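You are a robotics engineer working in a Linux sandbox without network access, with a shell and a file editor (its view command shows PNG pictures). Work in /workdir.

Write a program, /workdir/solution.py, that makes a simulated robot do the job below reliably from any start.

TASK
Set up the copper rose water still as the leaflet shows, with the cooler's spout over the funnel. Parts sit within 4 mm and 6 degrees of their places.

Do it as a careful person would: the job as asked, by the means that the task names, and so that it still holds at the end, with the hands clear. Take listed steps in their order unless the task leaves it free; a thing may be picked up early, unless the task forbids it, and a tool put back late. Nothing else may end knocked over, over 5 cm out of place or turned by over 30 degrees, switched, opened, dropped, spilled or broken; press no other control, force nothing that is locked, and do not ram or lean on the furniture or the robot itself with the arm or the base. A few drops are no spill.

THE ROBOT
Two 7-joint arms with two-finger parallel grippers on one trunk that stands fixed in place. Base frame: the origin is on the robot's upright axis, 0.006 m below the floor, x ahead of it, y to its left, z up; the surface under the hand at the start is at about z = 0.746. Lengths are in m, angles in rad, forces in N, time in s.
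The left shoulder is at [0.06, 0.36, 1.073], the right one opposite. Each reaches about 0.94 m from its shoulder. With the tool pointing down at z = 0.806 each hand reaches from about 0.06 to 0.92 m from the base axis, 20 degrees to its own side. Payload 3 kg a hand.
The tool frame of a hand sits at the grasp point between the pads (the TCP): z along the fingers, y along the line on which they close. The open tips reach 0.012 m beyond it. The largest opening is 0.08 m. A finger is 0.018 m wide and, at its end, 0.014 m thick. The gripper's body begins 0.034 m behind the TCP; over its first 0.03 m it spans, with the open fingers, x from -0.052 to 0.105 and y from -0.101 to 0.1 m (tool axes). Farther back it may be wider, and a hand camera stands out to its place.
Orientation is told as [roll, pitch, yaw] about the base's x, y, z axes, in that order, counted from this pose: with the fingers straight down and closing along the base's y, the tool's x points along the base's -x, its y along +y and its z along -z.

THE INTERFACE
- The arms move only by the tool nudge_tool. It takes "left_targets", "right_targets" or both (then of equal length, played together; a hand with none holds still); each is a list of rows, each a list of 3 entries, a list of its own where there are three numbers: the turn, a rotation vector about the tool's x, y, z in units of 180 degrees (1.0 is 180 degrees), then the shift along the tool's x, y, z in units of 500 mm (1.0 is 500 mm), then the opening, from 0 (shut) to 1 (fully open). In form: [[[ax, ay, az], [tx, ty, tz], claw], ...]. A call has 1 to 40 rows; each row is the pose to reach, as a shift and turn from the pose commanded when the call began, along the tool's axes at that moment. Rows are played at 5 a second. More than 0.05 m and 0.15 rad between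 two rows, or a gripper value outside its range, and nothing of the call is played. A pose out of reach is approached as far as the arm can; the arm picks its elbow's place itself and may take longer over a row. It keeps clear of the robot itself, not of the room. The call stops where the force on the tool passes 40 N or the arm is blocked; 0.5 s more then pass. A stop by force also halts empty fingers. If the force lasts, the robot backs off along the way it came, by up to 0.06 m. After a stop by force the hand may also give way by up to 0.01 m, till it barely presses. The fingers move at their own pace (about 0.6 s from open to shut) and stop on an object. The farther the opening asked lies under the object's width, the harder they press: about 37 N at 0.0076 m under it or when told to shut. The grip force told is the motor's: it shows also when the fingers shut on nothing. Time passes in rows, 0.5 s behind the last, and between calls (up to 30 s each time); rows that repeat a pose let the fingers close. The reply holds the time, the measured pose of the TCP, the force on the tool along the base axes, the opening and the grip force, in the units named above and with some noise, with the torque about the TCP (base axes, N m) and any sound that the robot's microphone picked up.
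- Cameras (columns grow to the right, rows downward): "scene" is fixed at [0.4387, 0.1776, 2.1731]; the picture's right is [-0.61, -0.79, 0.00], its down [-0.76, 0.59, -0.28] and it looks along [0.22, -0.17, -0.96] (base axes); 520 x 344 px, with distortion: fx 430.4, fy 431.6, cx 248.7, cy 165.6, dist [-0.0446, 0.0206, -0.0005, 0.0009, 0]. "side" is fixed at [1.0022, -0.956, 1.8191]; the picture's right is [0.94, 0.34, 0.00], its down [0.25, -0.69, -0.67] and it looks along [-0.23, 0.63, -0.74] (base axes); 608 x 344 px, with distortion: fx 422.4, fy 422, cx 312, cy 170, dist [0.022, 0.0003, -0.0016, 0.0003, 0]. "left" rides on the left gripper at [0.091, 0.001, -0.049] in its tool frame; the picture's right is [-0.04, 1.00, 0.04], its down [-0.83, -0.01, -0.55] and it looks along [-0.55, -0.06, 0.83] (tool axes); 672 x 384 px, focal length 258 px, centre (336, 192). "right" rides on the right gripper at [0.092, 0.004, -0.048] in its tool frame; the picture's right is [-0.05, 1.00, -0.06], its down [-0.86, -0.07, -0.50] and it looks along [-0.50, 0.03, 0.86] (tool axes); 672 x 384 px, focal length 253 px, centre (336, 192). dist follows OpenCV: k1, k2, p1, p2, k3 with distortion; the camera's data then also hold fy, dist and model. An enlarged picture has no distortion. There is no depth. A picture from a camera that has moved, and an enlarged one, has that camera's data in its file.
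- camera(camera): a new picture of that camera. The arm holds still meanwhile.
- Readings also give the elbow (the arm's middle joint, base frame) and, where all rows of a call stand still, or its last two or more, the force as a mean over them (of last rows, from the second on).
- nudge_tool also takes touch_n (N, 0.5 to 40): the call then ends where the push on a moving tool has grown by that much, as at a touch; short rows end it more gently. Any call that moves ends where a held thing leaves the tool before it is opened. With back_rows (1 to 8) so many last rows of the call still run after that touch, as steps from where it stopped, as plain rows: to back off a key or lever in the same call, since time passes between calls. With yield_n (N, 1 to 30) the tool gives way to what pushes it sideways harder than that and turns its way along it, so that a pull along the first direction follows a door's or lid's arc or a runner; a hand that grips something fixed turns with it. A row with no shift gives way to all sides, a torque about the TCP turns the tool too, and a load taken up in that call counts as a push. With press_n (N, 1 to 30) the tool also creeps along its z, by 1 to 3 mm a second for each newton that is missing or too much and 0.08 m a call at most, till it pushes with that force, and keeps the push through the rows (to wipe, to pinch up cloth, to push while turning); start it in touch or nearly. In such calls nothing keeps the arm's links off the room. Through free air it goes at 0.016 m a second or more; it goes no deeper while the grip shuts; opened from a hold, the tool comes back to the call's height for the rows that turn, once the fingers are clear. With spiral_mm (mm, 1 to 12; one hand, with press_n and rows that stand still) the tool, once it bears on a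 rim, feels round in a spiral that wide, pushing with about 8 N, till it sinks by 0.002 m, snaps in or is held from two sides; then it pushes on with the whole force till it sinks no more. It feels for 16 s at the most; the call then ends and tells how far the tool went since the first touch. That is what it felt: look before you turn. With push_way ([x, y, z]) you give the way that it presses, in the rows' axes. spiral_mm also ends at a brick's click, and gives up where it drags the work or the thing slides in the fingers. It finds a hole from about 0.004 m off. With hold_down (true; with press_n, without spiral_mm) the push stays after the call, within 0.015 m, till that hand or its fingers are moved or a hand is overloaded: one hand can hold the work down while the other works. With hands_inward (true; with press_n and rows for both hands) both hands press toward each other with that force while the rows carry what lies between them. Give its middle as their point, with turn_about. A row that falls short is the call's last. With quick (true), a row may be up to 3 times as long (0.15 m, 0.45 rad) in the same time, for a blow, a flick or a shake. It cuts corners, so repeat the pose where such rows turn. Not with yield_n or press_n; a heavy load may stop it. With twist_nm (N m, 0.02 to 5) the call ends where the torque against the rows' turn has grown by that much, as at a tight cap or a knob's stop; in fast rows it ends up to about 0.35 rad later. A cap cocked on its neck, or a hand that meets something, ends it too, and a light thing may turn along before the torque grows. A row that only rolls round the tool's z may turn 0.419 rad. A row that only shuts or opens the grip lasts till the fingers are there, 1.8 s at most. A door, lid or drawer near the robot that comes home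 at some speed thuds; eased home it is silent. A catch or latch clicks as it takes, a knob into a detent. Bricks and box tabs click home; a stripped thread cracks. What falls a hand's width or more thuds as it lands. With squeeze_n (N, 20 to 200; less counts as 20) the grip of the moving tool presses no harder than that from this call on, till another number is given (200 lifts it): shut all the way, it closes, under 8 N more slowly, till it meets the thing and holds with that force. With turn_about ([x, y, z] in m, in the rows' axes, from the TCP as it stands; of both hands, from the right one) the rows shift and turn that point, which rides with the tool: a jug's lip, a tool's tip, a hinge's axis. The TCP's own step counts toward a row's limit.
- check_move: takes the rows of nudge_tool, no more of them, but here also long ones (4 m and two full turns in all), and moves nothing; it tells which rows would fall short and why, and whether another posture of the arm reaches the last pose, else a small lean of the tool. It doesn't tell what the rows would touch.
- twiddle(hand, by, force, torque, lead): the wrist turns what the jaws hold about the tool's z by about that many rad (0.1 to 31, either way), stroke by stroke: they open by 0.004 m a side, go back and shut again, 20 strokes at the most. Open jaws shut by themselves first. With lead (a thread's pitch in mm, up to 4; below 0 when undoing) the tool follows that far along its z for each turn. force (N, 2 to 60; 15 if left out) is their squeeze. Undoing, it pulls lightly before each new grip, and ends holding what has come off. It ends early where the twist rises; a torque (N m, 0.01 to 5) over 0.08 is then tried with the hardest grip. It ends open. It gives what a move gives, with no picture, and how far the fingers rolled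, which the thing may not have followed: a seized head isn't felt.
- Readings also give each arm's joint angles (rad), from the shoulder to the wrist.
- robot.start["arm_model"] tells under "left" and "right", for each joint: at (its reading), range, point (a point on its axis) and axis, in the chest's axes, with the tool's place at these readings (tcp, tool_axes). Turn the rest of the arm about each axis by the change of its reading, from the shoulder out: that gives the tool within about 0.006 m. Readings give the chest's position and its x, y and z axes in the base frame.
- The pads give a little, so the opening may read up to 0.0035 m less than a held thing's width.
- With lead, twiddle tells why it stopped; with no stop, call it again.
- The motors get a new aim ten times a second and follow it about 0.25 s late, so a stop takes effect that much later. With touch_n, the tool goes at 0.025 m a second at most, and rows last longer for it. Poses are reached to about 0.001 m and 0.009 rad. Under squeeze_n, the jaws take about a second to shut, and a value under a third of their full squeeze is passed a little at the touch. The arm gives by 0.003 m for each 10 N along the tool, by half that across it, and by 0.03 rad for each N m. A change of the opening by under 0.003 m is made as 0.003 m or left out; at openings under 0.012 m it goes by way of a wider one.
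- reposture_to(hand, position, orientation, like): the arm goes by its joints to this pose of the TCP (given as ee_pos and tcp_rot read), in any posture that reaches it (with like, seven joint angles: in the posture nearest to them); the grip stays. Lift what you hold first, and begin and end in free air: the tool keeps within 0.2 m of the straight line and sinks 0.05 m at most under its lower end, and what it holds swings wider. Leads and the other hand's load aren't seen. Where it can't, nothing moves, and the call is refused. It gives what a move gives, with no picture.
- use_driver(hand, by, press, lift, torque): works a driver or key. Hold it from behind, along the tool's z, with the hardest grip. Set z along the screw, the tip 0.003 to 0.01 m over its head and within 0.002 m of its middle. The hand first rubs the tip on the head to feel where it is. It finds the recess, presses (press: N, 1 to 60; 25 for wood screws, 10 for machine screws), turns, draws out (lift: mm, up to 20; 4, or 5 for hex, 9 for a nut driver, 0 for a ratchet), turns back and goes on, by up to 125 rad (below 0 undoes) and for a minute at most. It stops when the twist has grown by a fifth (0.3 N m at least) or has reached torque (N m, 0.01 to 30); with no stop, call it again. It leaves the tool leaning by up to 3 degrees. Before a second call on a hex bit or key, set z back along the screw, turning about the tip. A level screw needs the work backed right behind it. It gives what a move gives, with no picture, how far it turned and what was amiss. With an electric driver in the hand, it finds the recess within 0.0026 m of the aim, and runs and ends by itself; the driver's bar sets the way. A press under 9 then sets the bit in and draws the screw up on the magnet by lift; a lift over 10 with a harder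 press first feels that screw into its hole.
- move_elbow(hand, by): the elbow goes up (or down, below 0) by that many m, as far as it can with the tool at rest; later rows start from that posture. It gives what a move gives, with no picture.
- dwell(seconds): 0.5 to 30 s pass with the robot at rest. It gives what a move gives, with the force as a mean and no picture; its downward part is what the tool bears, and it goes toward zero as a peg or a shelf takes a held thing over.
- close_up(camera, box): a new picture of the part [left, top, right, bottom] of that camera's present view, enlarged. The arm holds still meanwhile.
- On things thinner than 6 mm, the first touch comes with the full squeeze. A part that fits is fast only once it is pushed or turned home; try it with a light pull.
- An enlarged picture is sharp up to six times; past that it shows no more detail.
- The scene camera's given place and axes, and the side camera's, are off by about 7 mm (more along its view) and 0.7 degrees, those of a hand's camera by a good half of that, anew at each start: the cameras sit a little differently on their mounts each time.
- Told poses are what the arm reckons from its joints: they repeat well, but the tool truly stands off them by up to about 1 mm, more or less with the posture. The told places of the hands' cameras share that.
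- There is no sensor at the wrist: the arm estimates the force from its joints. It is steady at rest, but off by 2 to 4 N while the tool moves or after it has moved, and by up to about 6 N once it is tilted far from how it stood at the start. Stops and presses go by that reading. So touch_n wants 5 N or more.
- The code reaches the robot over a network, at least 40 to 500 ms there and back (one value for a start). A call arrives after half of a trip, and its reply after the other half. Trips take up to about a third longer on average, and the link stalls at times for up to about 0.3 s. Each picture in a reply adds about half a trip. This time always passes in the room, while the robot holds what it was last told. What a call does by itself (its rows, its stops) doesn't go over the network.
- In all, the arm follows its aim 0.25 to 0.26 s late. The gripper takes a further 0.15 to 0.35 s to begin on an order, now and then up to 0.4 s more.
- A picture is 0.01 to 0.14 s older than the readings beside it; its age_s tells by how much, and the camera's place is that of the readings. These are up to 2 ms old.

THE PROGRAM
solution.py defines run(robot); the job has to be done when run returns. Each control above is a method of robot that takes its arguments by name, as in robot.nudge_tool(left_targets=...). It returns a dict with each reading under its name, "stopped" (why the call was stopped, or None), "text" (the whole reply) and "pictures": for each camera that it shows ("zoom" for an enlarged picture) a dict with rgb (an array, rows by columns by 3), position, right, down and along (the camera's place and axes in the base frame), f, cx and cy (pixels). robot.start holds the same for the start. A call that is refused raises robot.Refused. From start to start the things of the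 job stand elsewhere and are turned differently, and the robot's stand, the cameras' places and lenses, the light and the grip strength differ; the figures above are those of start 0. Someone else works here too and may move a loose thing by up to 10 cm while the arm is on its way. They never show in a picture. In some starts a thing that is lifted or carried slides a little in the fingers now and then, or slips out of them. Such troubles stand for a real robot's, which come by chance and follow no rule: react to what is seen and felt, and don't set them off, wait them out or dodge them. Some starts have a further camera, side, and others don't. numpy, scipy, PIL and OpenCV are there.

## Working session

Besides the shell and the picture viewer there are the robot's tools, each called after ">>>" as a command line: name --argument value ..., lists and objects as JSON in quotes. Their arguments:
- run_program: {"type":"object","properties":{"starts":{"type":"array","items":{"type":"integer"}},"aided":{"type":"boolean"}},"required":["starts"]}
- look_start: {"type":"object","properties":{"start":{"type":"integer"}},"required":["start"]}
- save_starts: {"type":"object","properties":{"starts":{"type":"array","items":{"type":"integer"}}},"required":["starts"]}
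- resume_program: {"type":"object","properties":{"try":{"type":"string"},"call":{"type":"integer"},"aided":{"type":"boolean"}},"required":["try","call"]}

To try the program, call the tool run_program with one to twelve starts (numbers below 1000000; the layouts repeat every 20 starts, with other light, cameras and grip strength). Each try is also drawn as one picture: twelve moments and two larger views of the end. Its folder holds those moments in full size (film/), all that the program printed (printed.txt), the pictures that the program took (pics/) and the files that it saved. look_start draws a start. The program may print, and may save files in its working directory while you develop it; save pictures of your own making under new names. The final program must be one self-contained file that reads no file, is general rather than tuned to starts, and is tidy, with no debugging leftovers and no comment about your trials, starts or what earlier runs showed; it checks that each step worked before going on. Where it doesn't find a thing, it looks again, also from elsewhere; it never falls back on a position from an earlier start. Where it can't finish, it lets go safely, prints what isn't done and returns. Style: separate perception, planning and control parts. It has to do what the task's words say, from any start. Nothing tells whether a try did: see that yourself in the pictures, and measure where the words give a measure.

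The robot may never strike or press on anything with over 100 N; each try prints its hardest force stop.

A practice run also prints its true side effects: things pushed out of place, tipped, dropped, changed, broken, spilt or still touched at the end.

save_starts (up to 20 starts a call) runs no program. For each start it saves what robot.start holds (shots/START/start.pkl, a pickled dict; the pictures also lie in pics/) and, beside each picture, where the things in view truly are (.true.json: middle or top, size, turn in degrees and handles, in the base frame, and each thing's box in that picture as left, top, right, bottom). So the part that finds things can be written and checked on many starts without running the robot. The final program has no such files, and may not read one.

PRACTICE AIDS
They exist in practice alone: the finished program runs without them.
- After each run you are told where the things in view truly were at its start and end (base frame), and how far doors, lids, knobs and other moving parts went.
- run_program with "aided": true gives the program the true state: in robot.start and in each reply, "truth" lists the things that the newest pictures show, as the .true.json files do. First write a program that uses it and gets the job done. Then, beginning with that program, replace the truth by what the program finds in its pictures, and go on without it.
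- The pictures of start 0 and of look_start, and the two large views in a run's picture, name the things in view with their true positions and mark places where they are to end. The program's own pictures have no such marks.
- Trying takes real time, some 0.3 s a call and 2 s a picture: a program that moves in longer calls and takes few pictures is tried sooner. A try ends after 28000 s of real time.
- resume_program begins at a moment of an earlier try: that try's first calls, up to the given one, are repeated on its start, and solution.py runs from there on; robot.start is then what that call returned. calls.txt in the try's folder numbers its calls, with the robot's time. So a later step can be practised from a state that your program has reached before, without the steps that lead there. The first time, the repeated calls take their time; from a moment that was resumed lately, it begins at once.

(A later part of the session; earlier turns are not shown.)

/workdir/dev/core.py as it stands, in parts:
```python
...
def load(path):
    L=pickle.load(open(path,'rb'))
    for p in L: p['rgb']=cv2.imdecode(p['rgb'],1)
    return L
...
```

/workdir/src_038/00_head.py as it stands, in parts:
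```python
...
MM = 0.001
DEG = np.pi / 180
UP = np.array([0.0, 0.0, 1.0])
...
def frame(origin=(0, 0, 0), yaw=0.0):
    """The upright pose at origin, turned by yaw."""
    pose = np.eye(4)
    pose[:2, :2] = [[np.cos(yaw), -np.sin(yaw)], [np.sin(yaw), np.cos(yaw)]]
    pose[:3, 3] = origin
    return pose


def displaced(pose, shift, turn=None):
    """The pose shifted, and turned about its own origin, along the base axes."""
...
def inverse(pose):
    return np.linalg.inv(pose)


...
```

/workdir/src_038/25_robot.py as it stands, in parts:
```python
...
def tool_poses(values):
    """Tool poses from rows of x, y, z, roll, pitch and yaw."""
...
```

```bash
cd /workdir && cat dev/tail.py | head -150; cat tools/build.py
```

```text
# ---------------- debug tail (dev only)
import time, pickle, os, traceback
np.set_printoptions(precision=1, suppress=True, linewidth=200)
_T0 = time.time(); _LOG = open('log.txt', 'w'); _N = [0]; _TRUTH = {}; _FITS = []; _CUR = ['start']
_SH = {id(v): k for k, v in list(globals().items()) if isinstance(v, Shape)}
def log(*a): print(f'{time.time()-_T0:4.0f}', *a, file=_LOG, flush=True)
def _pb(b): return (_SH[id(b.shape)], b.pose, b.scale)
def _draw(view, b, others):
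    im = view.rgb[..., ::-1].copy()
    _, px, _, o = view.trace(b, max(MM, 6 * view.pixel_size(b.middle)), others)
    for p, f in zip(px[view.shows(px)], o[view.shows(px)]): cv2.circle(im, tuple(np.round(p * 16).astype(int)), 13, (0, 255, 0) if f else (255, 255, 0), -1, cv2.LINE_AA, 4)
    return im
def _pv(v):
    if not hasattr(v, 'file'):
        _N[0] += 1; v.file = f'v{_N[0]:03d}.png'; os.makedirs('v', exist_ok=True); cv2.imwrite('v/' + v.file, v.rgb[..., ::-1], [cv2.IMWRITE_PNG_COMPRESSION, 1])
    return dict(file=v.file, pose=v.pose, told=v.told, focal=v.focal, centre=v.centre, screens=[_pb(s) for s in v.screens])
def _rv(a, b): return Rotation.from_matrix(b[:3, :3] @ a[:3, :3].T).as_rotvec() / DEG
def _keep(kind, name, views, a, b, others, **k):
    _FITS.append(dict(kind=kind, step=_CUR[0], name=name, views=[_pv(v) for v in views], a=_pb(a), b=_pb(b), others=[_pb(o) for o in others], **k)); return f'#{len(_FITS)-1}'
def wrapm(cls, name):
    def deco(f):
        old = getattr(cls, name); setattr(cls, name, lambda s, *a, **k: f(old, s, *a, **k))
    return deco
@wrapm(Scene, 'refine')
def _(old, s, name, views, *a, **k):
    b0 = s.bodies[name]; r = old(s, name, views, *a, **k); _, q, b = _LAST[0]
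    log('  fit', _keep('fit', name, views, b0, b, s.around(name), q=q), name, len(views), f'q {q:.2f} d', (b.middle - b0.middle) * 1e3, 'at', b.middle * 1e3, 'tilt', b.pose[:2, 2] / DEG, f'yaw {yaw_of(b.pose)/DEG:.1f}'); return r
def _stock(old, s, survey):
    _FITS.append(dict(kind='stock', views=[_pv(v) for v in survey.views], bodies={n: _pb(b) for n, b in s.bodies.items()}, installed=list(s.installed), scale=s.scale, level=s.level))
    r = old(s, survey); log('stock', f'#{len(_FITS)-1} scale {s.scale:.4f} level {s.level:.4f} missing', [t.name for t in STEPS if t.name not in s.bodies]); return r
wrapm(Scene, 'take_stock')(_stock); wrapm(Scene, 'update')(_stock)
@wrapm(Scene, 'gone')
def _(old, s, views, share):
    r = old(s, views, share)
    for n in r: log('  gone', share, n, _keep('gone', n, views, s.bodies[n], s.bodies[n], s.around(n)))
    return r
@wrapm(Scene, 'leads')
def _(old, s, step, *a, **k):
    r = old(s, step, *a, **k); log('  leads', step.name, *(p * 1e3 for p in r)); return r
_ff = find_fallen
def find_fallen(views, body, place, others, *a):
    b, q = _ff(views, body, place, others, *a); log('  NOTE fallen', _keep('fallen', '', views, body.shifted(place - body.middle), b, others, q=q), _SH[id(b.shape)], f'q {q:.2f}', b.middle * 1e3, f'tilt {tilt_of(b.pose)/DEG:.0f}'); return b, q
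@wrapm(Planner, 'transfer')
def _(old, p, step):
    s = p.scene; _FITS.append(dict(kind='plan', name=step.name, bodies={n: _pb(b) for n, b in s.bodies.items()}, installed=list(s.installed), scale=s.scale, level=s.level)); log(f'plan #{len(_FITS)-1}'); _dump(); return old(p, step)
def _dump(): pickle.dump((_FITS, _TRUTH), open('fits.pkl', 'wb'))
@wrapm(Survey, 'find')
def _(old, s, body, *a, **k):
    r = old(s, body, *a, **k); log('   find', _SH[id(body.shape)], f'{r[1]:.2f}', r[0].middle * 1e3); return r
_fb = fit_body; _LAST = [None]
def fit_body(views, *a, **k):
    r = _fb(views, *a, **k); _LAST[0] = (views, r[1], r[0]); return r
_fh = find_in_hand
def find_in_hand(view, h0, tool, *a, **k):
    h, q = _fh(view, h0, tool, *a, **k); d = (h.origin - h0.origin) * 1e3
    log('  load', _keep('load', _CUR[0], [view], h0, h, [], tool=tool, q=q), f'q {q:.2f}', 'rot', _rv(h0.pose, h.pose), 'foot', d, 'tilt', h.pose[:2, 2] / DEG, f'NOTE {_CUR[0]} slid' if norm(d) > 2.5 else ''); return h, q
@wrapm(Assembler, 'carry_out')
def _(old, s, t, *a, **k):
    _CUR[0] = t.step.name
    log('==', t.step.name, t.side, f'hold {t.step.holds.index(t.hold) if t.hold in t.step.holds else 9} cost {t.cost:.1f}', 'pitch,yaw', s.arms[t.side].linkage.values(s.scene.bodies[t.step.name].pose @ t.grip)[4:] / DEG, '' if t.spot is None else f'SPOT {t.spot[:3,3]*1e3}', *t.sliding); return old(s, t, *a, **k)
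@wrapm(Assembler, 'let_go')
def _(old, s, arm, t, *a, **k):
    step = t.step; g = s.scene.goal(step) if t.spot is None else t.spot; log('  RELEASE off', (arm.held.origin - g[:3, 3]) * 1e3, 'F', arm.force)
    try: return old(s, arm, t, *a, **k)
    finally:
        b = s.scene.bodies.get(step.name)
        if b: log('  RESULT', step.name, 'off', (b.origin - g[:3, 3]) * 1e3, f'tilt {tilt_of(b.pose)/DEG:.1f} yaw {wrap(yaw_of(b.pose)-yaw_of(g), step.shape.period or 1e-6)/DEG:.1f} q {_LAST[0][1]:.2f}')
@wrapm(Setback, '__init__')
def _(old, s, *a): log('SETBACK', *a); old(s, *a)
class _Robot:
    def __init__(s, r): s.r = r; s.start = r.start; s.Refused = r.Refused; s.n = 0
    def __getattr__(s, name):
        def call(**k):
            s.n += 1; rep = getattr(s.r, name)(**k)
            if name == 'nudge_tool':
                h = 'left' if 'left_targets' in k else 'right'; g = {a: b for a, b in k.items() if 'targets' not in a}
                log(f'     mv c{s.n} t{rep["t"]:.0f} {h[0]} n{len(k[h+"_targets"])}', g or '', np.array(rep[h + '_ee_pos']) * 1e3, np.array(rep[h + '_tcp_rot']) / DEG, 'F', np.array(rep[h + '_force']), f'w {rep[h+"_width"]*1e3:.1f}', 'q', np.array(rep[h + '_joint angles']), ('STOP ' + rep['stopped'][:60]) if rep['stopped'] else '', *[f'{a}={b}' for a, b in rep.items() if 'sound' in a or 'hear' in a or 'micro' in a])
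            if name == 'reposture_to': log(f'     posture c{s.n}', np.array(rep[k['hand'] + '_ee_pos']) * 1e3, 'q', np.array(rep[k['hand'] + '_joint angles']), rep['stopped'] or '')
            if 'left the tool' in (rep.get('stopped') or ''): log('NOTE SLIPOUT', _CUR[0], f'c{s.n}', np.array(rep[h + '_ee_pos']) * 1e3)
            if rep.get('truth'): _TRUTH[s.n] = rep['truth']
            return rep
        return call
log(os.getcwd())
_ST = int(os.getcwd().rsplit('start', 1)[1].split('_')[0]) if 'start' in os.getcwd() else 0
_RNG = np.random.default_rng(_ST); _DROPS = {}
if 1000 <= _ST < 100000:   # forced drops, 4 a run
    _SETS = {1: (1, 2, 3, 9, 12, 16), 2: (11, 15), 3: (10, 13, 14, 16), 4: (11, 12, 15, 16), 5: (15,), 6: (16,), 7: (12, 16), 8: (4, 5, 6, 7, 8, 9), 9: (14, 15, 16)}
    _DROPS = {STEPS[k].name: _RNG.uniform(.05, .95) for k in _SETS[_ST // 1000 % 10]}; log('drops', _DROPS); Assembler.TRIES = 9
@wrapm(Assembler, 'travel')
def _(old, s, arm, pose):
    if arm.load and _CUR[0] in _DROPS:
        f = _DROPS.pop(_CUR[0]); P = s.planner.way(arm.side, arm.aim, pose, max(arm.width, arm.opening), arm.load)
        P = P[:max(1, int(f * len(P)))]; arm.fly(P)
        if _ST >= 10000:
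            v = arm.linkage.values(arm.aim); T = [s.planner.free_pose(arm.side, tool_poses(v + [0, 0, 0, 0, d, 0])[0], arm.width, arm.load) for d in ((.65,) if v[4] < .25 else (-.65,))]
            with suppress(Setback): arm.fly(s.planner.way(arm.side, arm.aim, T[0], arm.width, arm.load))
        keep = arm.opening; inside = keep > arm.width
        arm.set_opening(arm.width - .008 if inside else min(.08, arm.width + .008)); arm.set_opening(keep)
        if not arm.empty: arm.set_opening(.04 if inside else .08); arm.set_opening(keep)
        log('NOTE FORCED', _CUR[0], f'c{arm.robot.n}', arm.held.middle * 1e3, f'fall {(arm.held.bottom - s.scene.level)*1e3:.0f}'); raise Setback('dropped for a test')
    return old(s, arm, pose)
_MODE = _ST // 10000 if _ST < 100000 else 0; _PUSHED = set()
@wrapm(Planner, 'transfer')
def _(old, p, step):
    if _MODE == 1 and step.name not in _PUSHED and tilt_of(p.scene.bodies[step.name].pose) > .4:
        _PUSHED.add(step.name); t = cheapest([Transfer(step), *p._pushes(step)])
        if np.isfinite(t.cost): return t
    return old(p, step)
@wrapm(Assembler, 'push')
def _(old, s, arm, t):
    b = s.scene.bodies[t.step.name]; log('NOTE PUSH', t.step.name, b.middle * 1e3, '>', b.at(t.spot).middle * 1e3); return old(s, arm, t)
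_run = run
def run(robot):
    try: _run(_Robot(robot))
    except Exception as e: log('NOTE CRASH', repr(e), '\n', traceback.format_exc()); print('CRASH', repr(e))
    finally: _dump(); log('end')
import glob,sys
s='\n\n'.join(open(f).read() for f in sorted(glob.glob('/workdir/src/*.py')))
if len(sys.argv)>1: s+=''.join(open(f'/workdir/dev/{n}.py').read() for n in sys.argv[1:])
compile(s,'solution.py','exec'); open('/workdir/solution.py','w').write(s); print(len(s.splitlines()),'lines')
```

```bash
cd /workdir && cat > dev/seq.py <<'E'
import sys,json,glob,os,numpy as np
d='runs/'+sys.argv[1]; a,b=int(sys.argv[2]),int(sys.argv[3])
pics={int(os.path.basename(f)[:3]):f for f in glob.glob(d+'/pics/*.json')}
t0=0;line=''
for l in open(d+'/calls.txt'):
    w=l.split(); n,t,name=int(w[0]),float(w[1]),w[3]
    if a<=n<=b:
        if name in('camera','close_up'):
            f=pics.get(n+1); p=json.load(open(f))['position'] if f else [0,0,0]
            print(f'{line} | c{n} t{t:.0f} {name[1]}',*(f'{x*1e3:.0f}' for x in p)); line=''
        else: line+=f' {name[0] if name[0]!="n" else ""}{t-t0:.1f}'
    t0=t
E
python dev/seq.py 039_start207 55 684 | paste - - | cut -c1-150
```

```text
 35.4 r1.3 4.2 3.9 | c59 t177 l 0 0 0	 2.6 | c61 t179 a 0 0 0
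 | c62 t180 l 0 0 0	 3.5 | c64 t183 l 0 0 0
 2.1 2.3 | c67 t188 l 0 0 0	 3.9 3.4 | c70 t195 l 0 0 0
 2.6 1.4 2.0 | c74 t201 l 0 0 0	 2.6 2.3 | c77 t206 l 635 -421 861
 4.4 3.7 1.4 r1.3 3.8 3.5 | c84 t224 l 635 -421 840	 2.2 | c86 t226 l 0 0 0
 | c87 t227 a 734 -159 835	 4.2 | c89 t231 l 0 0 0
 2.7 | c91 t234 a 0 0 0	 | c92 t234 l 734 -159 811
 3.3 | c94 t237 l 0 0 0	 2.1 2.3 | c97 t242 l 0 0 0
 4.5 | c99 t246 l 0 0 0	 2.6 2.4 1.8 | c103 t253 l 0 0 0
 2.5 2.3 1.3 | c107 t260 l 755 180 902	 5.2 4.4 | c110 t269 l 0 0 0
 2.3 1.4 | c113 t273 l 0 0 0	 | c114 t273 a 0 0 0
 4.0 3.5 | c117 t281 l 0 0 0	 2.9 | c119 t284 a 0 0 0
 | c120 t284 l 728 146 854	 3.6 | c122 t288 l 0 0 0
 1.5 2.0 2.9 | c126 t294 l 0 0 0	 4.4 3.9 | c129 t302 l 741 144 940
 2.5 3.5 2.0 | c133 t310 l 880 181 909	 2.6 2.4 | c136 t316 l 864 114 908
 5.4 4.7 1.4 r1.5 4.6 3.6 1.4 | c144 t338 l 567 339 947	 2.3 | c146 t340 l 566 339 897
 | c147 t341 a 0 0 0	 4.0 1.3 | c150 t346 l 566 339 946
 3.3 | c152 t350 a 0 0 0	 | c153 t350 l 0 0 0
 3.5 | c155 t353 l 0 0 0	 1.5 2.0 2.9 | c159 t360 l 0 0 0
 4.7 | c161 t364 l 0 0 0	 2.5 1.7 | c164 t369 l 0 0 0
 2.0 | c166 t371 l 0 0 0	 2.3 | c168 t373 l 0 0 0
 2.0 | c170 t375 l 0 0 0	 2.6 3.5 2.0 | c174 t383 l 756 234 905
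 2.6 2.2 | c177 t388 l 546 330 963	 5.6 | c179 t394 l 510 331 922
 2.3 | c181 t396 l 0 0 0	 | c182 t396 a 0 0 0
 3.9 3.5 1.4 | c186 t405 l 0 0 0	 3.0 | c188 t408 a 0 0 0
 | c189 t409 l 722 224 913	 3.5 | c191 t412 l 0 0 0
 2.1 2.9 | c194 t417 l 723 224 888	 4.0 3.3 | c197 t425 l 724 224 914
 2.5 3.6 1.9 | c201 t433 l 0 0 0	 2.6 2.0 1.3 | c205 t439 l 0 0 0
 4.8 4.1 | c208 t448 l 0 0 0	 2.2 | c210 t450 l 0 0 0
 3.0 | c212 t453 l 726 86 910	 2.3 | c214 t455 l 0 0 0
 2.0 | c216 t458 l 671 332 950	 2.3 | c218 t460 l 676 344 904
 | c219 t460 a 676 344 904	 4.2 1.3 | c222 t466 l 0 0 0
 3.1 | c224 t469 a 0 0 0	 | c225 t469 l 676 344 903
 3.4 | c227 t473 l 0 0 0	 6.7 2.3 | c230 t482 l 0 0 0
 4.0 1.3 | c233 t487 l 0 0 0	 2.7 3.0 2.0 | c237 t495 l 0 0 0
 2.6 2.4 1.4 | c241 t501 l 0 0 0	 5.2 4.1 1.4 r1.2 4.0 3.4 1.4 | c249 t522 l 0 0 0
 2.3 | c251 t524 l 840 72 979	 | c252 t525 a 0 0 0
 4.6 1.4 | c255 t531 l 0 0 0	 2.6 | c257 t534 a 928 320 862
 3.8 5.0 | c260 t542 a 928 320 813	 4.7 | c262 t547 a 0 0 0
 4.5 | c264 t552 a 0 0 0	 4.9 | c266 t556 a 891 164 935
 4.1 | c268 t560 a 0 0 0	 3.9 | c270 t564 a 0 0 0
 5.4 1.3 4.8 | c274 t576 a 0 0 0	 4.7 | c276 t581 a 0 0 0
 4.5 | c278 t585 a 0 0 0	 4.9 | c280 t590 a 0 0 0
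 4.1 | c282 t594 a 0 0 0	 3.9 | c284 t598 a 740 111 960
 27.8 r1.2 3.4 3.2 1.3 | c290 t635 l 775 480 926	 4.4 | c292 t640 l 776 480 892
 4.5 | c294 t644 l 0 0 0	 23.5 3.2 r2.2 3.6 3.3 1.4 | c301 t682 l 0 0 0
 2.2 | c303 t684 l 0 0 0	 4.3 | c305 t688 l 0 0 0
 2.5 | c307 t691 l 0 0 0	 3.3 | c309 t694 l 0 0 0
 2.1 2.4 | c312 t699 l 0 0 0	 5.2 | c314 t704 l 0 0 0
 2.6 3.0 0.7 | c318 t710 l 0 0 0	 2.6 2.0 1.4 | c322 t716 l 0 0 0
 4.3 2.9 | c325 t724 l 0 0 0	 2.2 | c327 t726 l 0 0 0
 | c328 t726 a 849 500 976	 3.7 3.1 1.4 | c332 t734 l 854 284 975
 3.2 | c334 t738 a 0 0 0	 | c335 t738 l 0 0 0
 3.5 | c337 t741 l 0 0 0	 2.1 2.3 | c340 t746 l 740 111 960
 4.1 3.2 | c343 t753 l 0 0 0	 2.5 4.4 4.3 2.0 | c348 t766 l 791 386 842
 2.5 2.2 | c351 t771 l 791 386 872	 3.7 2.9 1.4 | c355 t779 l 0 0 0
 2.2 | c357 t782 l 0 0 0	 | c358 t782 a 727 148 924
 4.0 1.4 | c361 t787 l 0 0 0	 2.4 | c363 t790 a 0 0 0
 | c364 t790 l 0 0 0	 3.6 | c366 t794 l 0 0 0
 2.1 2.4 | c369 t798 l 0 0 0	 5.0 | c371 t803 l 0 0 0
 2.7 3.0 2.0 | c375 t811 l 556 151 945	 2.6 2.0 | c378 t816 l 556 152 895
 3.6 3.0 1.3 5.0 5.0 | c384 t834 l 846 191 1073	 2.3 | c386 t836 l 0 0 0
 | c387 t836 a 0 0 0	 4.9 4.5 4.4 1.3 | c392 t852 l 806 133 1038
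 2.5 | c394 t854 a 0 0 0	 | c395 t854 l 0 0 0
 3.5 | c397 t858 l 0 0 0	 1.5 2.0 2.3 | c401 t864 l 0 0 0
 5.9 4.7 4.6 1.3 | c406 t880 l 673 270 886	 2.6 3.6 2.9 1.8 | c411 t891 l 673 270 866
 2.7 2.4 | c414 t896 l 0 0 0	 5.5 5.0 4.2 3.8 1.3 | c420 t916 l 738 143 1070
 2.2 | c422 t918 l 0 0 0	 | c423 t919 a 0 0 0
 4.3 3.9 | c426 t927 l 0 0 0	 2.8 | c428 t930 a 0 0 0
 | c429 t930 l 795 82 1084	 3.5 | c431 t934 l 0 0 0
 1.5 2.0 2.4 | c435 t940 l 825 -334 936	 4.7 3.8 | c438 t948 l 825 -240 940
 2.6 3.2 1.7 | c442 t956 l 0 0 0	 2.5 2.3 | c445 t960 l 0 0 0
 6.3 1.3 | c448 t968 l 0 0 0	 2.3 | c450 t970 l 840 158 1118
 | c451 t971 a 0 0 0	 4.1 3.6 1.3 | c455 t980 l 842 158 1054
 2.7 | c457 t983 a 0 0 0	 | c458 t983 l 765 101 1098
 3.3 | c460 t986 l 0 0 0	 2.1 2.3 | c463 t991 l 0 0 0
 5.3 4.3 1.4 | c467 t1002 l 849 118 1090	 2.6 2.2 2.0 | c471 t1008 l 549 442 948
 2.6 1.4 2.8 | c475 t1015 l 0 0 0	 5.6 5.0 1.3 6.3 5.3 1.4 | c482 t1040 l 0 0 0
 2.5 | c484 t1043 l 0 0 0	 | c485 t1043 a 0 0 0
 5.0 4.8 | c488 t1053 l 0 0 0	 2.7 | c490 t1056 a 838 153 1139
 | c491 t1056 l 0 0 0	 3.5 | c493 t1060 l 0 0 0
 2.1 2.8 | c496 t1064 l 801 -63 915	 5.3 4.5 | c499 t1074 l 0 0 0
 2.6 3.5 1.8 | c503 t1082 l 726 467 918	 2.6 2.2 | c506 t1087 l 726 468 869
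 4.1 3.8 | c509 t1095 l 726 468 898	 2.2 | c511 t1097 l 0 0 0
 | c512 t1098 a 0 0 0	 4.7 | c514 t1102 l 0 0 0
 2.6 | c516 t1105 a 0 0 0	 | c517 t1105 l 885 -62 890
 3.5 | c519 t1109 l 0 0 0	 1.5 1.9 2.8 | c523 t1115 l 0 0 0
 5.2 | c525 t1120 l 0 0 0	 2.6 3.2 1.9 | c529 t1128 l 804 40 911
 2.6 2.2 | c532 t1133 l 847 -16 926	 2.9 | c534 t1136 l 0 0 0
 2.2 | c536 t1138 l 0 0 0	 | c537 t1138 a 641 -220 984
 4.0 | c539 t1142 l 0 0 0	 2.5 | c541 t1145 a 0 0 0
 | c542 t1145 l 0 0 0	 3.9 | c544 t1149 l 0 0 0
 1.9 1.9 2.4 | c548 t1156 l 0 0 0	 3.8 | c550 t1159 l 0 0 0
 2.6 2.9 1.7 | c554 t1167 l 826 10 986	 2.6 2.2 | c557 t1172 l 802 -148 940
 5.8 3.9 | c560 t1181 l 759 -105 940	 2.2 | c562 t1184 l 700 -393 910
 | c563 t1185 a 0 0 0	 5.3 4.7 | c566 t1195 l 0 0 0
 2.9 | c568 t1198 a 0 0 0	 | c569 t1198 l 0 0 0
 3.3 | c571 t1201 l 698 -382 854	 2.1 2.4 | c574 t1206 l 0 0 0
 5.8 4.8 | c577 t1216 l 786 -129 867	 2.7 4.3 3.9 1.8 | c582 t1229 l 0 0 0
 2.6 2.4 | c585 t1234 l 727 -19 972	 4.1 | c587 t1238 l 0 0 0
 2.2 | c589 t1241 l 0 0 0	 2.6 | c591 t1243 l 764 -228 861
 2.2 | c593 t1246 l 764 -228 810	 | c594 t1246 a 0 0 0
 4.4 | c596 t1250 l 0 0 0	 2.8 | c598 t1253 a 0 0 0
 | c599 t1254 l 752 -45 960	 3.5 | c601 t1257 l 0 0 0
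 2.2 2.7 | c604 t1262 l 0 0 0	 5.9 4.6 1.4 | c608 t1274 l 0 0 0
 3.3 3.0 1.8 | c612 t1282 l 842 -18 1079	 2.6 2.6 | c615 t1287 l 639 2 962
 2.6 | c617 t1290 l 0 0 0	 2.2 | c619 t1292 l 587 22 955
 | c620 t1293 a 0 0 0	 5.6 5.2 1.3 | c624 t1305 l 586 22 935
 2.8 | c626 t1308 a 0 0 0	 | c627 t1308 l 887 43 1120
 3.3 | c629 t1311 l 0 0 0	 2.1 2.9 | c632 t1316 l 887 45 1037
 5.4 4.4 1.4 | c636 t1328 l 0 0 0	 2.6 3.7 2.0 | c640 t1336 l 0 0 0
 2.5 2.5 | c643 t1341 l 791 -32 1095	 3.9 5.2 4.5 | c647 t1355 a 0 0 0
 4.6 | c649 t1359 a 977 -184 991	 4.4 | c651 t1364 a 977 -184 940
 4.8 | c653 t1369 a 0 0 0	 4.0 | c655 t1373 a 977 -185 985
 3.8 | c657 t1377 a 0 0 0	 4.8 r2.6 4.6 1.3 | c662 t1390 a 0 0 0
 4.6 | c664 t1395 a 0 0 0	 4.4 | c666 t1399 a 764 58 1158
 4.8 | c668 t1404 a 771 112 1185	 4.0 | c670 t1408 a 803 50 1186
 3.8 | c672 t1412 a 0 0 0	 8.7 3.3 2.9 1.4 | c677 t1429 l 617 -345 925
 4.5 | c679 t1433 l 0 0 0	 4.5 | c681 t1438 l 0 0 0
```

```bash
cd /workdir && cp solution.py solution_039.py && cp -r src src_039 && cat > solution.py <<'E'
def run(robot):
    print(robot.start["stopped"])
    print(robot.start["text"][:1500])
E
echo ok
```

```text
ok
```

>>> resume_program --try "039_start207" --call 317

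```text
start 207: the program ran to its end; ended at 710 s after 0 calls; force stops 1, the hardest at 72 N; side effects: sl pot is still touched; picture: runs/040_start207/film.png
truly, at the start (base frame, m): spirit burner middle [0.722, -0.422, 0.761], turned -58.0 degrees; tripod leg middle [0.588, 0.33, 0.791], turned -178.0 degrees; tripod leg middle [0.616, 0.295, 0.791], turned 5.0 degrees; tripod leg middle [0.643, 0.26, 0.791], turned 125.0 degrees; tripod ring middle [0.86, 0.301, 0.746], turned -86.0 degrees; copper boiler middle [0.868, 0.48, 0.777], turned -100.0 degrees; sieve plate middle [0.612, 0.151, 0.777], turned -74.0 degrees; copper column middle [0.741, 0.328, 0.772], turned -130.0 degrees; petal sieve middle [0.826, -0.27, 0.768], turned -111.0 degrees; copper dome middle [0.574, 0.442, 0.773], turned -80.0 degrees; wooden pillar middle [0.7, -0.218, 0.809], turned 141.0 degrees; blue phial middle [0.758, 0.431, 0.772], turned -75.0 degrees; small funnel middle [0.678, -0.284, 0.77], turned 112.0 degrees; copper cooler middle [0.829, -0.16, 0.778], turned -65.0 degrees; cooling coil middle [0.646, 0.012, 0.783], turned -103.0 degrees; swan neck pipe middle [0.951, -0.214, 0.794], turned -82.0 degrees
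truly, at the end (base frame, m): spirit burner middle [0.817, 0.14, 0.783], turned 79.0 degrees; tripod leg middle [0.786, 0.18, 0.791], turned 153.0 degrees; tripod leg middle [0.868, 0.145, 0.791], turned -140.0 degrees; tripod leg middle [0.797, 0.092, 0.791], turned -81.0 degrees; tripod ring middle [0.825, 0.14, 0.831], turned -83.0 degrees; copper boiler middle [0.817, 0.14, 0.859], turned -104.0 degrees; sieve plate middle [0.612, 0.151, 0.777], turned -74.0 degrees; copper column middle [0.741, 0.328, 0.772], turned -130.0 degrees; petal sieve middle [0.826, -0.27, 0.768], turned -111.0 degrees; copper dome middle [0.574, 0.442, 0.773], turned -80.0 degrees; wooden pillar middle [0.7, -0.218, 0.809], turned 141.0 degrees; blue phial middle [0.758, 0.431, 0.772], turned -75.0 degrees; small funnel middle [0.678, -0.284, 0.77], turned 112.0 degrees; copper cooler middle [0.829, -0.16, 0.778], turned -65.0 degrees; cooling coil middle [0.646, 0.012, 0.783], turned -103.0 degrees; swan neck pipe middle [0.951, -0.214, 0.794], turned -82.0 degrees
stopped in row 1 (left hand): the force on the tool passed its limit at 72 N (the readings are from after the stop); the commanded pose is now the measured one
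t: 710.2
left_ee_pos: [0.8186, 0.1424, 0.8955]
left_tcp_rot: [-0.007, -0.215, -0.052]
left_force: [-0.8, 0.8, -0.4]
left_mean force: [-7.43, -5.7, 16.25]
left_torque: [0.08, -0.03, 0.01]
left_width: 0.0674
left_gripper_force: 0.1
left_joint angles: [0.197, 0.86, 0.124, 1.285, -0.187, 0.798, 0.333]
left_elbow: [0.345, 0.2919, 1.2169]
right_ee_pos: [0.4499, -0.3595, 1.3306]
right_tcp_rot: [0.003, 0.002, -0.004]
right_force: [-0.6, 0.8, 0.4]
right_mean force: [0.51, -0.23, 0.98]
right_torque: [-0.07, -0.07, 0.02]
right_width: 0.0798
right_gripper_force: 0.1
right_joint angles: [0.012, -0.45, -0.01, 1.855, 0.0, 1.737, 0.005]
right_elbow: [-0.0031, -0.362, 1.3931]
left joints allow a turn about the tool's z of: [4.189, -2.094]
chest position: [-0.0002, 0.0003, 1.0731]
chest axes: [[1.0, 0.0, 0.0], [0.0, 1.0, -0.0003], [0.0, 0.0003, 1.0]]
stops so far: 1, the hardest at 72 N
stopped in row 1 (left hand): the force on the tool passed its limit at 72 N (the readings are from after the stop); the commanded pose is now the measured one
```

>>> resume_program --try "039_start207" --call 316

```text
start 207: the program ran to its end; ended at 710 s after 0 calls; force stops 0; side effects: sl pot is still touched; picture: runs/041_start207/film.png
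truly, at the start (base frame, m): spirit burner middle [0.722, -0.422, 0.761], turned -58.0 degrees; tripod leg middle [0.588, 0.33, 0.791], turned -178.0 degrees; tripod leg middle [0.616, 0.295, 0.791], turned 5.0 degrees; tripod leg middle [0.643, 0.26, 0.791], turned 125.0 degrees; tripod ring middle [0.86, 0.301, 0.746], turned -86.0 degrees; copper boiler middle [0.868, 0.48, 0.777], turned -100.0 degrees; sieve plate middle [0.612, 0.151, 0.777], turned -74.0 degrees; copper column middle [0.741, 0.328, 0.772], turned -130.0 degrees; petal sieve middle [0.826, -0.27, 0.768], turned -111.0 degrees; copper dome middle [0.574, 0.442, 0.773], turned -80.0 degrees; wooden pillar middle [0.7, -0.218, 0.809], turned 141.0 degrees; blue phial middle [0.758, 0.431, 0.772], turned -75.0 degrees; small funnel middle [0.678, -0.284, 0.77], turned 112.0 degrees; copper cooler middle [0.829, -0.16, 0.778], turned -65.0 degrees; cooling coil middle [0.646, 0.012, 0.783], turned -103.0 degrees; swan neck pipe middle [0.951, -0.214, 0.794], turned -82.0 degrees
truly, at the end (base frame, m): spirit burner middle [0.817, 0.142, 0.783], turned 79.0 degrees; tripod leg middle [0.787, 0.182, 0.791], turned 153.0 degrees; tripod leg middle [0.868, 0.147, 0.791], turned -146.0 degrees; tripod leg middle [0.797, 0.094, 0.791], turned -86.0 degrees; tripod ring middle [0.826, 0.143, 0.831], turned -83.0 degrees; copper boiler middle [0.819, 0.142, 0.859], turned -107.0 degrees; sieve plate middle [0.612, 0.151, 0.777], turned -74.0 degrees; copper column middle [0.741, 0.328, 0.772], turned -130.0 degrees; petal sieve middle [0.826, -0.27, 0.768], turned -111.0 degrees; copper dome middle [0.574, 0.442, 0.773], turned -80.0 degrees; wooden pillar middle [0.7, -0.218, 0.809], turned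 141.0 degrees; blue phial middle [0.758, 0.431, 0.772], turned -75.0 degrees; small funnel middle [0.678, -0.284, 0.77], turned 112.0 degrees; copper cooler middle [0.829, -0.16, 0.778], turned -65.0 degrees; cooling coil middle [0.646, 0.012, 0.783], turned -103.0 degrees; swan neck pipe middle [0.951, -0.214, 0.794], turned -82.0 degrees
stopped in row 12 (left hand): the force on the tool changed by as much as was asked; the commanded pose now lies on the row's line, as far along as the tool got
t: 709.5
left_ee_pos: [0.8183, 0.142, 0.8958]
left_tcp_rot: [0.0, -0.213, -0.054]
left_force: [0.0, -2.3, 0.6]
left_torque: [0.35, 0.06, 0.14]
left_width: 0.0573
left_gripper_force: 29.1
left_joint angles: [0.202, 0.86, 0.12, 1.283, -0.19, 0.801, 0.337]
left_elbow: [0.3449, 0.292, 1.2169]
right_ee_pos: [0.4501, -0.3601, 1.3302]
right_tcp_rot: [0.003, 0.002, -0.004]
right_force: [0.5, -0.3, 1.0]
right_torque: [-0.19, 0.22, 0.1]
right_width: 0.0798
right_gripper_force: 0.1
right_joint angles: [0.012, -0.449, -0.01, 1.855, 0.0, 1.737, 0.005]
right_elbow: [-0.0028, -0.3621, 1.393]
left joints allow a turn about the tool's z of: [4.189, -2.094]
chest position: [-0.0002, -0.0, 1.0731]
chest axes: [[1.0, 0.0, 0.0], [0.0, 1.0, 0.0], [0.0, 0.0, 1.0]]
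stopped in row 12 (left hand): the force on the tool changed by as much as was asked; the commanded pose now lies on the row's line, as far along as the tool got
```

```bash
cd /workdir && cat src/20_kit.py | sed -n '1,157p'
```

```text
# ======================================================================================
# Models: the kit. All of it shares one scale, which is measured on the board.
# ======================================================================================

LEG_PLACES = [(52 * np.cos(a * DEG), 52 * np.sin(a * DEG)) for a in (90, 210, 330)]
PILLAR_X, PHIAL_X, SOCKET_X = 125, 188, 42

BOARD = Shape(
    Block((-75, -70, -22), (220, 70, 0), [(*p, 6) for p in LEG_PLACES] + [(PILLAR_X, 0, 10.1)]),
    Lathe([(24.8, 0), (28.7, 0), (28.7, 7), (26.2, 7), (24.8, 5.6)]),
    Lathe([(17.8, 0), (21.7, 0), (21.7, 7), (19.2, 7), (17.8, 5.6)], (PHIAL_X, 0)), period=360)
BURNER = Shape(Lathe([(0, 0), (22, 0), (24, 2), (24, 20), (20, 24), (8, 24), (8, 32), (7, 33),
                      (3, 33), (3, 39.5), (0, 39.5)]), colour="brass")
LEG = Shape(Lathe([(0, 0), (4.7, 0), (5.9, 1.2), (5.9, 82), (4, 82), (4, 90), (2, 94), (0, 94)]),
            colour="dark")
RING = Shape(Lathe([(35.7, 0), (45.5, 0), (45.5, 9.8), (36.8, 9.8), (35.7, 8.7)]),
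             lugs=[Lathe([(4.7, 0), (10, 0), (10, 9.8), (5.9, 9.8), (4.7, 8.6)], place)
                   for place in LEG_PLACES], colour="dark", period=120, lies=())
BOILER = Shape(Lathe([(0, 0), (31, 0), (35, 4), (35, 12), (42, 12), (44.7, 17.3), (44.7, 40),
                      (29.2, 59), (29.2, 71.8), (27, 71.8), (25.5, 70.3), (25.5, 59), (40, 40),
                      (40, 14), (31, 14), (31, 4), (0, 4)]), lies=(90, 116, 180))
PLATE = Shape(Lathe([(0, 0), (21.8, 0), (23.8, 2), (23.8, 10), (2.9, 10), (2.9, 56), (6.4, 56),
                     (6.4, 70), (4.4, 72), (0, 72)]), colour="brass", lies=(106,))
COLUMN = Shape(Lathe([(20.9, 0), (23.3, 0), (24.8, 1.5), (24.8, 12), (29.3, 12), (29.3, 50.5),
                      (30, 52.5), (30, 55.5), (29.3, 57.5), (29.3, 62), (26.5, 62), (25.3, 60.8),
                      (25.3, 22), (18.8, 22), (18.8, 12), (20.9, 12)]), lies=(90, 180))
PETALS = Shape(Lathe([(0, 0), (22.2, 0), (24.2, 2), (24.2, 25), (22.7, 25), (22.7, 21.4),
                      (3, 21.4), (3, 38), (6.5, 38), (6.5, 52), (4.5, 54), (0, 54)]),
               colour="red", lies=(90, 123))
DOME = Shape(Lathe([(20.7, 0), (23.3, 0), (24.8, 1.5), (24.8, 12), (28.8, 12), (32.4, 25),
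                    (30.2, 31.7), (10, 50), (10, 64), (7.4, 64), (5.4, 62), (5.4, 50), (0, 50),
                    (0, 42), (20.7, 31)]), lies=(72, 122))
PILLAR = Shape(Lathe([(0, 0), (8, 0), (10, 2), (10, 16), (19.9, 16), (19.9, 111), (18.9, 112),
                      (5, 112), (5, 120.5), (3.5, 122), (0, 122)]))
PHIAL = Shape(Lathe([(0, 0), (14.8, 0), (16.8, 2), (16.8, 43), (10, 52.5), (10, 62), (6.1, 62),
                     (6.1, 42), (0, 42)]), colour="blue")
FUNNEL = Shape(Lathe([(0, 0), (3.5, 0), (5, 1.5), (5, 13), (9, 13), (9, 16), (18.8, 28),
                      (18.8, 36), (15.7, 36), (5.4, 17), (0, 17)]), colour="other", lies=(62.5, 180))
COOLER = Shape(Lathe([(0, 0), (29.7, 0), (30.7, 1), (30.7, 75), (28, 75), (26.7, 73.7), (26.7, 16),
                      (0, 16)]),
               lugs=[Tube([(29, 20.5), (59.5, 17.1), (62.6, 13.6), (62.6, 5)], 2.9)],
               period=360, lies=(90, -90, 180))
COIL = Shape(Lathe([(0, 0), (24.2, 0), (25.4, 3), (25.4, 47), (22.8, 49.1), (20.2, 47), (20.2, 2),
                    (7, 2), (7, 71), (10, 71), (10, 85), (7.4, 85), (5.4, 83), (5.4, 71), (0, 71)]),
             lies=(90, 112))
COIL_STEM = Shape(Lathe([(0, 52), (7, 52), (7, 71), (10, 71), (10, 85), (7.4, 85), (5.4, 83),
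                         (5.4, 71), (0, 71)]))
THERMOMETER = Shape(Lathe([(0, 0), (1.4, 0), (2.4, 1), (2.4, 19), (15, 19), (15, 29), (14, 30), (13.2, 30),
                           (13.2, 30.4), (1.4, 30.4), (1.4, 30.5), (0, 30.5)]),
                    colour="other", lies=(57, 90, 180))
PIPE = Shape(Lathe([(0, 76), (6.9, 76), (6.9, 100.2), (4.4, 100.2), (2.9, 98.7), (2.9, 81), (0, 81)],
                   (SOCKET_X, 0)),
             *(Lathe([(0, z), (3.2, z), (4.7, z + 1.5), (4.7, z + 20.5), (0, z + 20.5)], (x, 0))
               for x, z in ((0, 40.3), (PILLAR_X, 0))),
             Tube([(0, 61), (0, 75.5), (3.3, 81.2), (11.1, 83), (116.3, 52.6), (122.5, 47.2),
                   (PILLAR_X, 40.4), (PILLAR_X, 20.5)], 4.75), period=360, lies=(88, -88))

LEG_RACK = Shape(Block((-65, -25, 0), (65, 25, 25)), period=180)
SMALL_PARTS_RACK = Shape(Block((-100, -30, 0), (100, 30, 23.5)), period=180)
PIPE_RACK = Shape(Block((-22.5, -30, -4), (147.5, 30, 14)),
                  Block((-17, -17, 14), (17, 17, 54), [(0, 0, 5.8)]), period=360)
RACKED_PIPE = Shape(*PIPE.solids, *PIPE_RACK.solids, period=360)
LEAFLET = Shape(Block((4, -193, -4), (288, 193, 0)), Block((12, -186, -1), (93, 186, 0)),
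                Block((173, -186, -1), (254, 186, 0)))
LEAFLET_LEAN = 61 * DEG
TABLE = Shape(Block((0, -600, -30), (700, 600, 0)))
WALLS = Shape(Block((-130, 670, 0), (800, 900, 1000)), Block((700, -900, 0), (900, 900, 1000)))


@dataclass(frozen=True)
class Joint:
    """A point of a part that belongs on a point of its host."""
    host: str
    on_host: tuple
    on_part: tuple = (0, 0, 0)


def all_round(x=0):
    return tuple((x, 0, yaw) for yaw in range(0, 360, 10))


def astride_ring(radius):
    return tuple((radius * np.cos(angle * DEG), radius * np.sin(angle * DEG), angle + yaw)
                 for angle in range(0, 360, 15) for yaw in (-90, 90))


@dataclass(frozen=True)
class Hold:
    """A way to grip a part, with the jaws closing level."""
    width: float
    limit: float                 # how far down the part the fingertips may come
    places: tuple = all_round()  # x and y on the part, and the tool's yaw in degrees
    gape: float = 18             # by how much the jaws part from it to come to it
    play: float = 10             # and to let it go
    from_inside: bool = False
    spare: bool = False          # for a fallen part; then they come no higher than that limit
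    short: float = 0             # by how much leaning fingers stay short of the place
    fall: float = 0              # how far over its seat it is let go, where the fingers can't follow
    least_lean: float = 0        # so that only an edge of each fingertip dips into a narrow neck
    cost: float = 0


def spare_holds(width, *limits, x=0):
    return [Hold(width, limit, all_round(x), spare=True, cost=5) for limit in limits]


@dataclass(frozen=True)
class Step:
    """A part and how it is put in place."""
    name: str
    shape: Shape
    joints: list
    depth: float              # how far it goes into or over its hosts
    holds: list
    standing_cost: float = 3  # how unwelcome it is to stand it on the table for a new grip
    showing: Shape = None     # what shows of it in its seat, where that is little


LEGS = ("first leg", "second leg", "third leg")
STEPS = (
    Step("burner", BURNER, [Joint("board", (0, 0, 0))], 7, [Hold(48, 8.5), Hold(16, 25, cost=2)]),
    *(Step(name, LEG, [Joint("board", (*place, -18))], 18,
           [Hold(11.8, 57), Hold(11.8, 66, cost=1), *spare_holds(11.8, 20, 50)], standing_cost=9)
      for name, place in zip(LEGS, LEG_PLACES)),
    Step("ring", RING, [Joint(name, (0, 0, 82), (*place, 0)) for name, place in zip(LEGS, LEG_PLACES)],
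         12, [Hold(71.4, 2, gape=16, from_inside=True), Hold(9.8, 2, astride_ring(40.6), cost=1.5)]),
    Step("boiler", BOILER, [Joint("ring", (0, 0, -2.2))], 12, [Hold(58.4, 60)]),
    Step("sieve plate", PLATE, [Joint("boiler", (0, 0, 4))], 68,
         [Hold(12.8, 61.5, play=3, fall=2, least_lean=24), Hold(12.8, 61, play=4, fall=8, cost=6),
          *spare_holds(47.6, 16)]),
    Step("column", COLUMN, [Joint("boiler", (0, 0, 59.8))], 12,
         [Hold(58.6, 34), Hold(58.6, 44, cost=1), *spare_holds(58.6, 28)]),
    Step("petal sieve", PETALS, [Joint("column", (0, 0, 22))], 40,
         [Hold(13, 42.5, play=5), Hold(48.4, 6, cost=12)]),
    Step("dome", DOME, [Joint("column", (0, 0, 50))], 12, [Hold(20, 51), Hold(64.8, 15, cost=12)]),
    Step("phial", PHIAL, [Joint("board", (PHIAL_X, 0, 0))], 7,
         [Hold(33.6, 29), Hold(20, 53, cost=2), *spare_holds(33.6, 26)]),
    Step("pillar", PILLAR, [Joint("board", (PILLAR_X, 0, -16))], 16,
         [Hold(39.8, 92), *spare_holds(39.8, 40, 70, 100)], standing_cost=9),
    Step("funnel", FUNNEL, [Joint("phial", (0, 0, 49))], 13, [Hold(37.6, 23), *spare_holds(10, 12)],
         standing_cost=12),
    Step("cooler", COOLER, [Joint("pillar", (0, 0, 112))], 10,
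         [Hold(61.4, 46), Hold(61.4, 55, cost=1), *spare_holds(61.4, 28)]),
    Step("coil", COIL, [Joint("cooler", (0, 0, 16))], 59, [Hold(20, 69), Hold(50.8, 24, cost=12)],
         showing=COIL_STEM),
    Step("pipe", PIPE, [Joint("dome", (0, 0, 50), (0, 0, 40)),
                        Joint("coil", (0, 0, 71), (PILLAR_X, 0, 0))],
         14, [Hold(13.8, 87, all_round(SOCKET_X)), Hold(9.4, 51, ((85, 0, 0), (85, 0, 180)), cost=3),
              *spare_holds(9.4, 64), *spare_holds(9.4, 28, x=PILLAR_X)], standing_cost=np.inf),
    Step("thermometer", THERMOMETER, [Joint("pipe", (SOCKET_X, 0, 82))], 19,
         [Hold(30, 21), *spare_holds(4.8, 16)], standing_cost=np.inf),
)
BOARD_STEP = Step("board", BOARD, [], 0, [Hold(57.4, 1.5), Hold(43.4, 1.5, all_round(PHIAL_X))])
RACKS = {"pipe rack": PIPE_RACK, "small parts rack": SMALL_PARTS_RACK, "leg rack": LEG_RACK}
RACK_SLOTS = {"pillar": (-65, 0, 7), "funnel": (5, 0, 11), "thermometer": (70, 0, 5)}
LEG_SLOTS = ((-45, 0, 4), (0, 0, 4), (45, 0, 4))
RACKED = (*LEGS, *RACK_SLOTS, "pipe")
```

```bash
cd /workdir && cat > solution.py <<'E'
import numpy as np
def show(tag, r):
    print(tag, r["t"], np.round(r["left_ee_pos"],4), np.round(r["left_force"],1), np.round(r["left_torque"],2), round(r["left_width"],4), (r["stopped"] or "")[:90], [l for l in r["text"].splitlines() if "sound" in l or "heard" in l])
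def run(robot):
    for i in range(5):
        show("hold", robot.nudge_tool(left_targets=[[[0,0,0],[0,0,0],0.0]]*3))
    show("open", robot.nudge_tool(left_targets=[[[0,0,0],[0,0,0],0.0674/0.08]]*5))
E
echo ok
```

```text
ok
```

>>> resume_program --try "039_start207" --call 316

```text
start 207: the program ran to its end; ended at 717 s after 6 calls; force stops 1, the hardest at 72 N; side effects: none; picture: runs/042_start207/film.png
truly, at the start (base frame, m): spirit burner middle [0.722, -0.422, 0.761], turned -58.0 degrees; tripod leg middle [0.588, 0.33, 0.791], turned -178.0 degrees; tripod leg middle [0.616, 0.295, 0.791], turned 5.0 degrees; tripod leg middle [0.643, 0.26, 0.791], turned 125.0 degrees; tripod ring middle [0.86, 0.301, 0.746], turned -86.0 degrees; copper boiler middle [0.868, 0.48, 0.777], turned -100.0 degrees; sieve plate middle [0.612, 0.151, 0.777], turned -74.0 degrees; copper column middle [0.741, 0.328, 0.772], turned -130.0 degrees; petal sieve middle [0.826, -0.27, 0.768], turned -111.0 degrees; copper dome middle [0.574, 0.442, 0.773], turned -80.0 degrees; wooden pillar middle [0.7, -0.218, 0.809], turned 141.0 degrees; blue phial middle [0.758, 0.431, 0.772], turned -75.0 degrees; small funnel middle [0.678, -0.284, 0.77], turned 112.0 degrees; copper cooler middle [0.829, -0.16, 0.778], turned -65.0 degrees; cooling coil middle [0.646, 0.012, 0.783], turned -103.0 degrees; swan neck pipe middle [0.951, -0.214, 0.794], turned -82.0 degrees
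truly, at the end (base frame, m): spirit burner middle [0.817, 0.14, 0.783], turned 79.0 degrees; tripod leg middle [0.786, 0.18, 0.791], turned 153.0 degrees; tripod leg middle [0.797, 0.092, 0.791], turned -80.0 degrees; tripod ring middle [0.826, 0.14, 0.831], turned -83.0 degrees; copper boiler middle [0.819, 0.139, 0.859], turned -104.0 degrees; sieve plate middle [0.612, 0.151, 0.777], turned -74.0 degrees; copper column middle [0.741, 0.328, 0.772], turned -130.0 degrees; petal sieve middle [0.826, -0.27, 0.768], turned -111.0 degrees; copper dome middle [0.574, 0.442, 0.773], turned -80.0 degrees; wooden pillar middle [0.7, -0.218, 0.809], turned 141.0 degrees; blue phial middle [0.758, 0.431, 0.772], turned -75.0 degrees; small funnel middle [0.678, -0.284, 0.77], turned 112.0 degrees; copper cooler middle [0.829, -0.16, 0.778], turned -65.0 degrees; cooling coil middle [0.646, 0.012, 0.783], turned -103.0 degrees; swan neck pipe middle [0.951, -0.214, 0.794], turned -82.0 degrees; thermometer middle [0.658, -0.344, 0.762], turned 35.0 degrees
hold 710.2 [0.8186 0.1419 0.8969] [-1.4  0.3  1.3] [-0.04 -0.06 -0.06] 0.057 stopped in row 1 (left hand): the force on the tool passed its limit at 72 N (the readings []
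hold 711.4 [0.8184 0.1414 0.8969] [-1.2 -1.  -0.1] [ 0.03 -0.08 -0.14] 0.057  []
hold 712.5 [0.8184 0.1414 0.8969] [-1.3 -1.  -0.1] [ 0.02 -0.09 -0.14] 0.057  []
hold 713.7 [0.8184 0.1414 0.8969] [-1.2 -1.  -0.1] [ 0.02 -0.07 -0.13] 0.057  []
hold 714.8 [0.8184 0.1414 0.8968] [-1.3 -1.  -0.1] [ 0.04 -0.08 -0.13] 0.057  []
open 716.8 [0.8184 0.1412 0.8959] [-0.4  0.5 -0.6] [0.11 0.12 0.09] 0.0669  []
```

```bash
cd /workdir && cat src/00_head.py src/10_solids.py src/25_robot.py > solution.py && cat >> solution.py <<'E'


def run(robot):
    rng = np.random.default_rng(1)
    def pose_of(r): return tool_poses([*r["left_ee_pos"], *r["left_tcp_rot"]])[0]
    top = pose_of(robot.start); S = dict(aim=top)
    axis = np.array([top[0, 3] + .0006, top[1, 3], 0])
    out = open("cyc.txt", "w"); spikes = []
    def play(P, tag, **k):
        rows = [[(Rotation.from_matrix(c[:3, :3]).as_rotvec() / np.pi).tolist(), (c[:3, 3] / .5).tolist(), 0.0] for c in inverse(S["aim"]) @ np.array(P)]
        r = robot.nudge_tool(left_targets=rows, **k)
        S["aim"] = pose_of(r) if r["stopped"] else P[-1]
        st = r["stopped"] or ""
        print(tag, np.round((pose_of(r) - top)[:3, 3] * 1e3, 1), np.round(r["left_force"], 1), np.round(r["left_torque"], 2), round(r["left_width"] * 1e3, 1), st[:90], file=out, flush=True)
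        if "limit" in st: spikes.append((tag, st[:90]))
        return r
    for i in range(240):
        press = i % 2 == 0
        T = frame(axis + [*rng.uniform(-.8, .8, 2) * MM, 0], rng.uniform(-.1, .1)) @ frame(-axis) @ top
        T = displaced(T, 0, [*rng.normal(0, .4 * DEG, 2), 0])
        play([top, T, T], f"{i} up")
        zs = np.arange(2, 24, 2) if press else np.arange(2, 15, 2)
        r = play([displaced(T, -z * MM * UP) for z in [*zs, zs[-1], zs[-1], zs[-1]]], f"{i} {'press' if press else 'short'}", touch_n=7)
        r = play([S["aim"]] * 2, f"{i} hold")
        if r["left_width"] < .05: print("lost at", i); break
        A = S["aim"]; h = top[2, 3] - A[2, 3]
        play([displaced(A, z * UP) for z in np.linspace(0, h, 4)[[1, 2, 3, 3]]], f"{i} rise")
    print(i, spikes)
E
echo ok
```

```text
ok
```

>>> resume_program --try "039_start207" --call 315

```text
start 207: the program ran to its end; ended at 2185 s after 960 calls; force stops 0; side effects: sl pot is still touched; picture: runs/043_start207/film.png
truly, at the start (base frame, m): spirit burner middle [0.722, -0.422, 0.761], turned -58.0 degrees; tripod leg middle [0.588, 0.33, 0.791], turned -178.0 degrees; tripod leg middle [0.616, 0.295, 0.791], turned 5.0 degrees; tripod leg middle [0.643, 0.26, 0.791], turned 125.0 degrees; tripod ring middle [0.86, 0.301, 0.746], turned -86.0 degrees; copper boiler middle [0.868, 0.48, 0.777], turned -100.0 degrees; sieve plate middle [0.612, 0.151, 0.777], turned -74.0 degrees; copper column middle [0.741, 0.328, 0.772], turned -130.0 degrees; petal sieve middle [0.826, -0.27, 0.768], turned -111.0 degrees; copper dome middle [0.574, 0.442, 0.773], turned -80.0 degrees; wooden pillar middle [0.7, -0.218, 0.809], turned 141.0 degrees; blue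 phial middle [0.758, 0.431, 0.772], turned -75.0 degrees; small funnel middle [0.678, -0.284, 0.77], turned 112.0 degrees; copper cooler middle [0.829, -0.16, 0.778], turned -65.0 degrees; cooling coil middle [0.646, 0.012, 0.783], turned -103.0 degrees; swan neck pipe middle [0.951, -0.214, 0.794], turned -82.0 degrees
truly, at the end (base frame, m): spirit burner middle [0.817, 0.142, 0.783], turned 79.0 degrees; tripod leg middle [0.787, 0.183, 0.791], turned 151.0 degrees; tripod leg middle [0.869, 0.148, 0.791], turned -144.0 degrees; tripod leg middle [0.797, 0.094, 0.791], turned -85.0 degrees; tripod ring middle [0.826, 0.143, 0.831], turned -83.0 degrees; copper boiler middle [0.818, 0.142, 0.875], turned -108.0 degrees; sieve plate middle [0.612, 0.151, 0.777], turned -74.0 degrees; copper column middle [0.741, 0.328, 0.772], turned -130.0 degrees; petal sieve middle [0.826, -0.27, 0.768], turned -111.0 degrees; copper dome middle [0.574, 0.442, 0.773], turned -80.0 degrees; wooden pillar middle [0.7, -0.218, 0.809], turned 141.0 degrees; blue phial middle [0.758, 0.431, 0.772], turned -75.0 degrees; small funnel middle [0.678, -0.284, 0.77], turned 112.0 degrees; copper cooler middle [0.829, -0.16, 0.778], turned -65.0 degrees; cooling coil middle [0.646, 0.012, 0.783], turned -103.0 degrees; swan neck pipe middle [0.951, -0.214, 0.794], turned -82.0 degrees
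239 []
```

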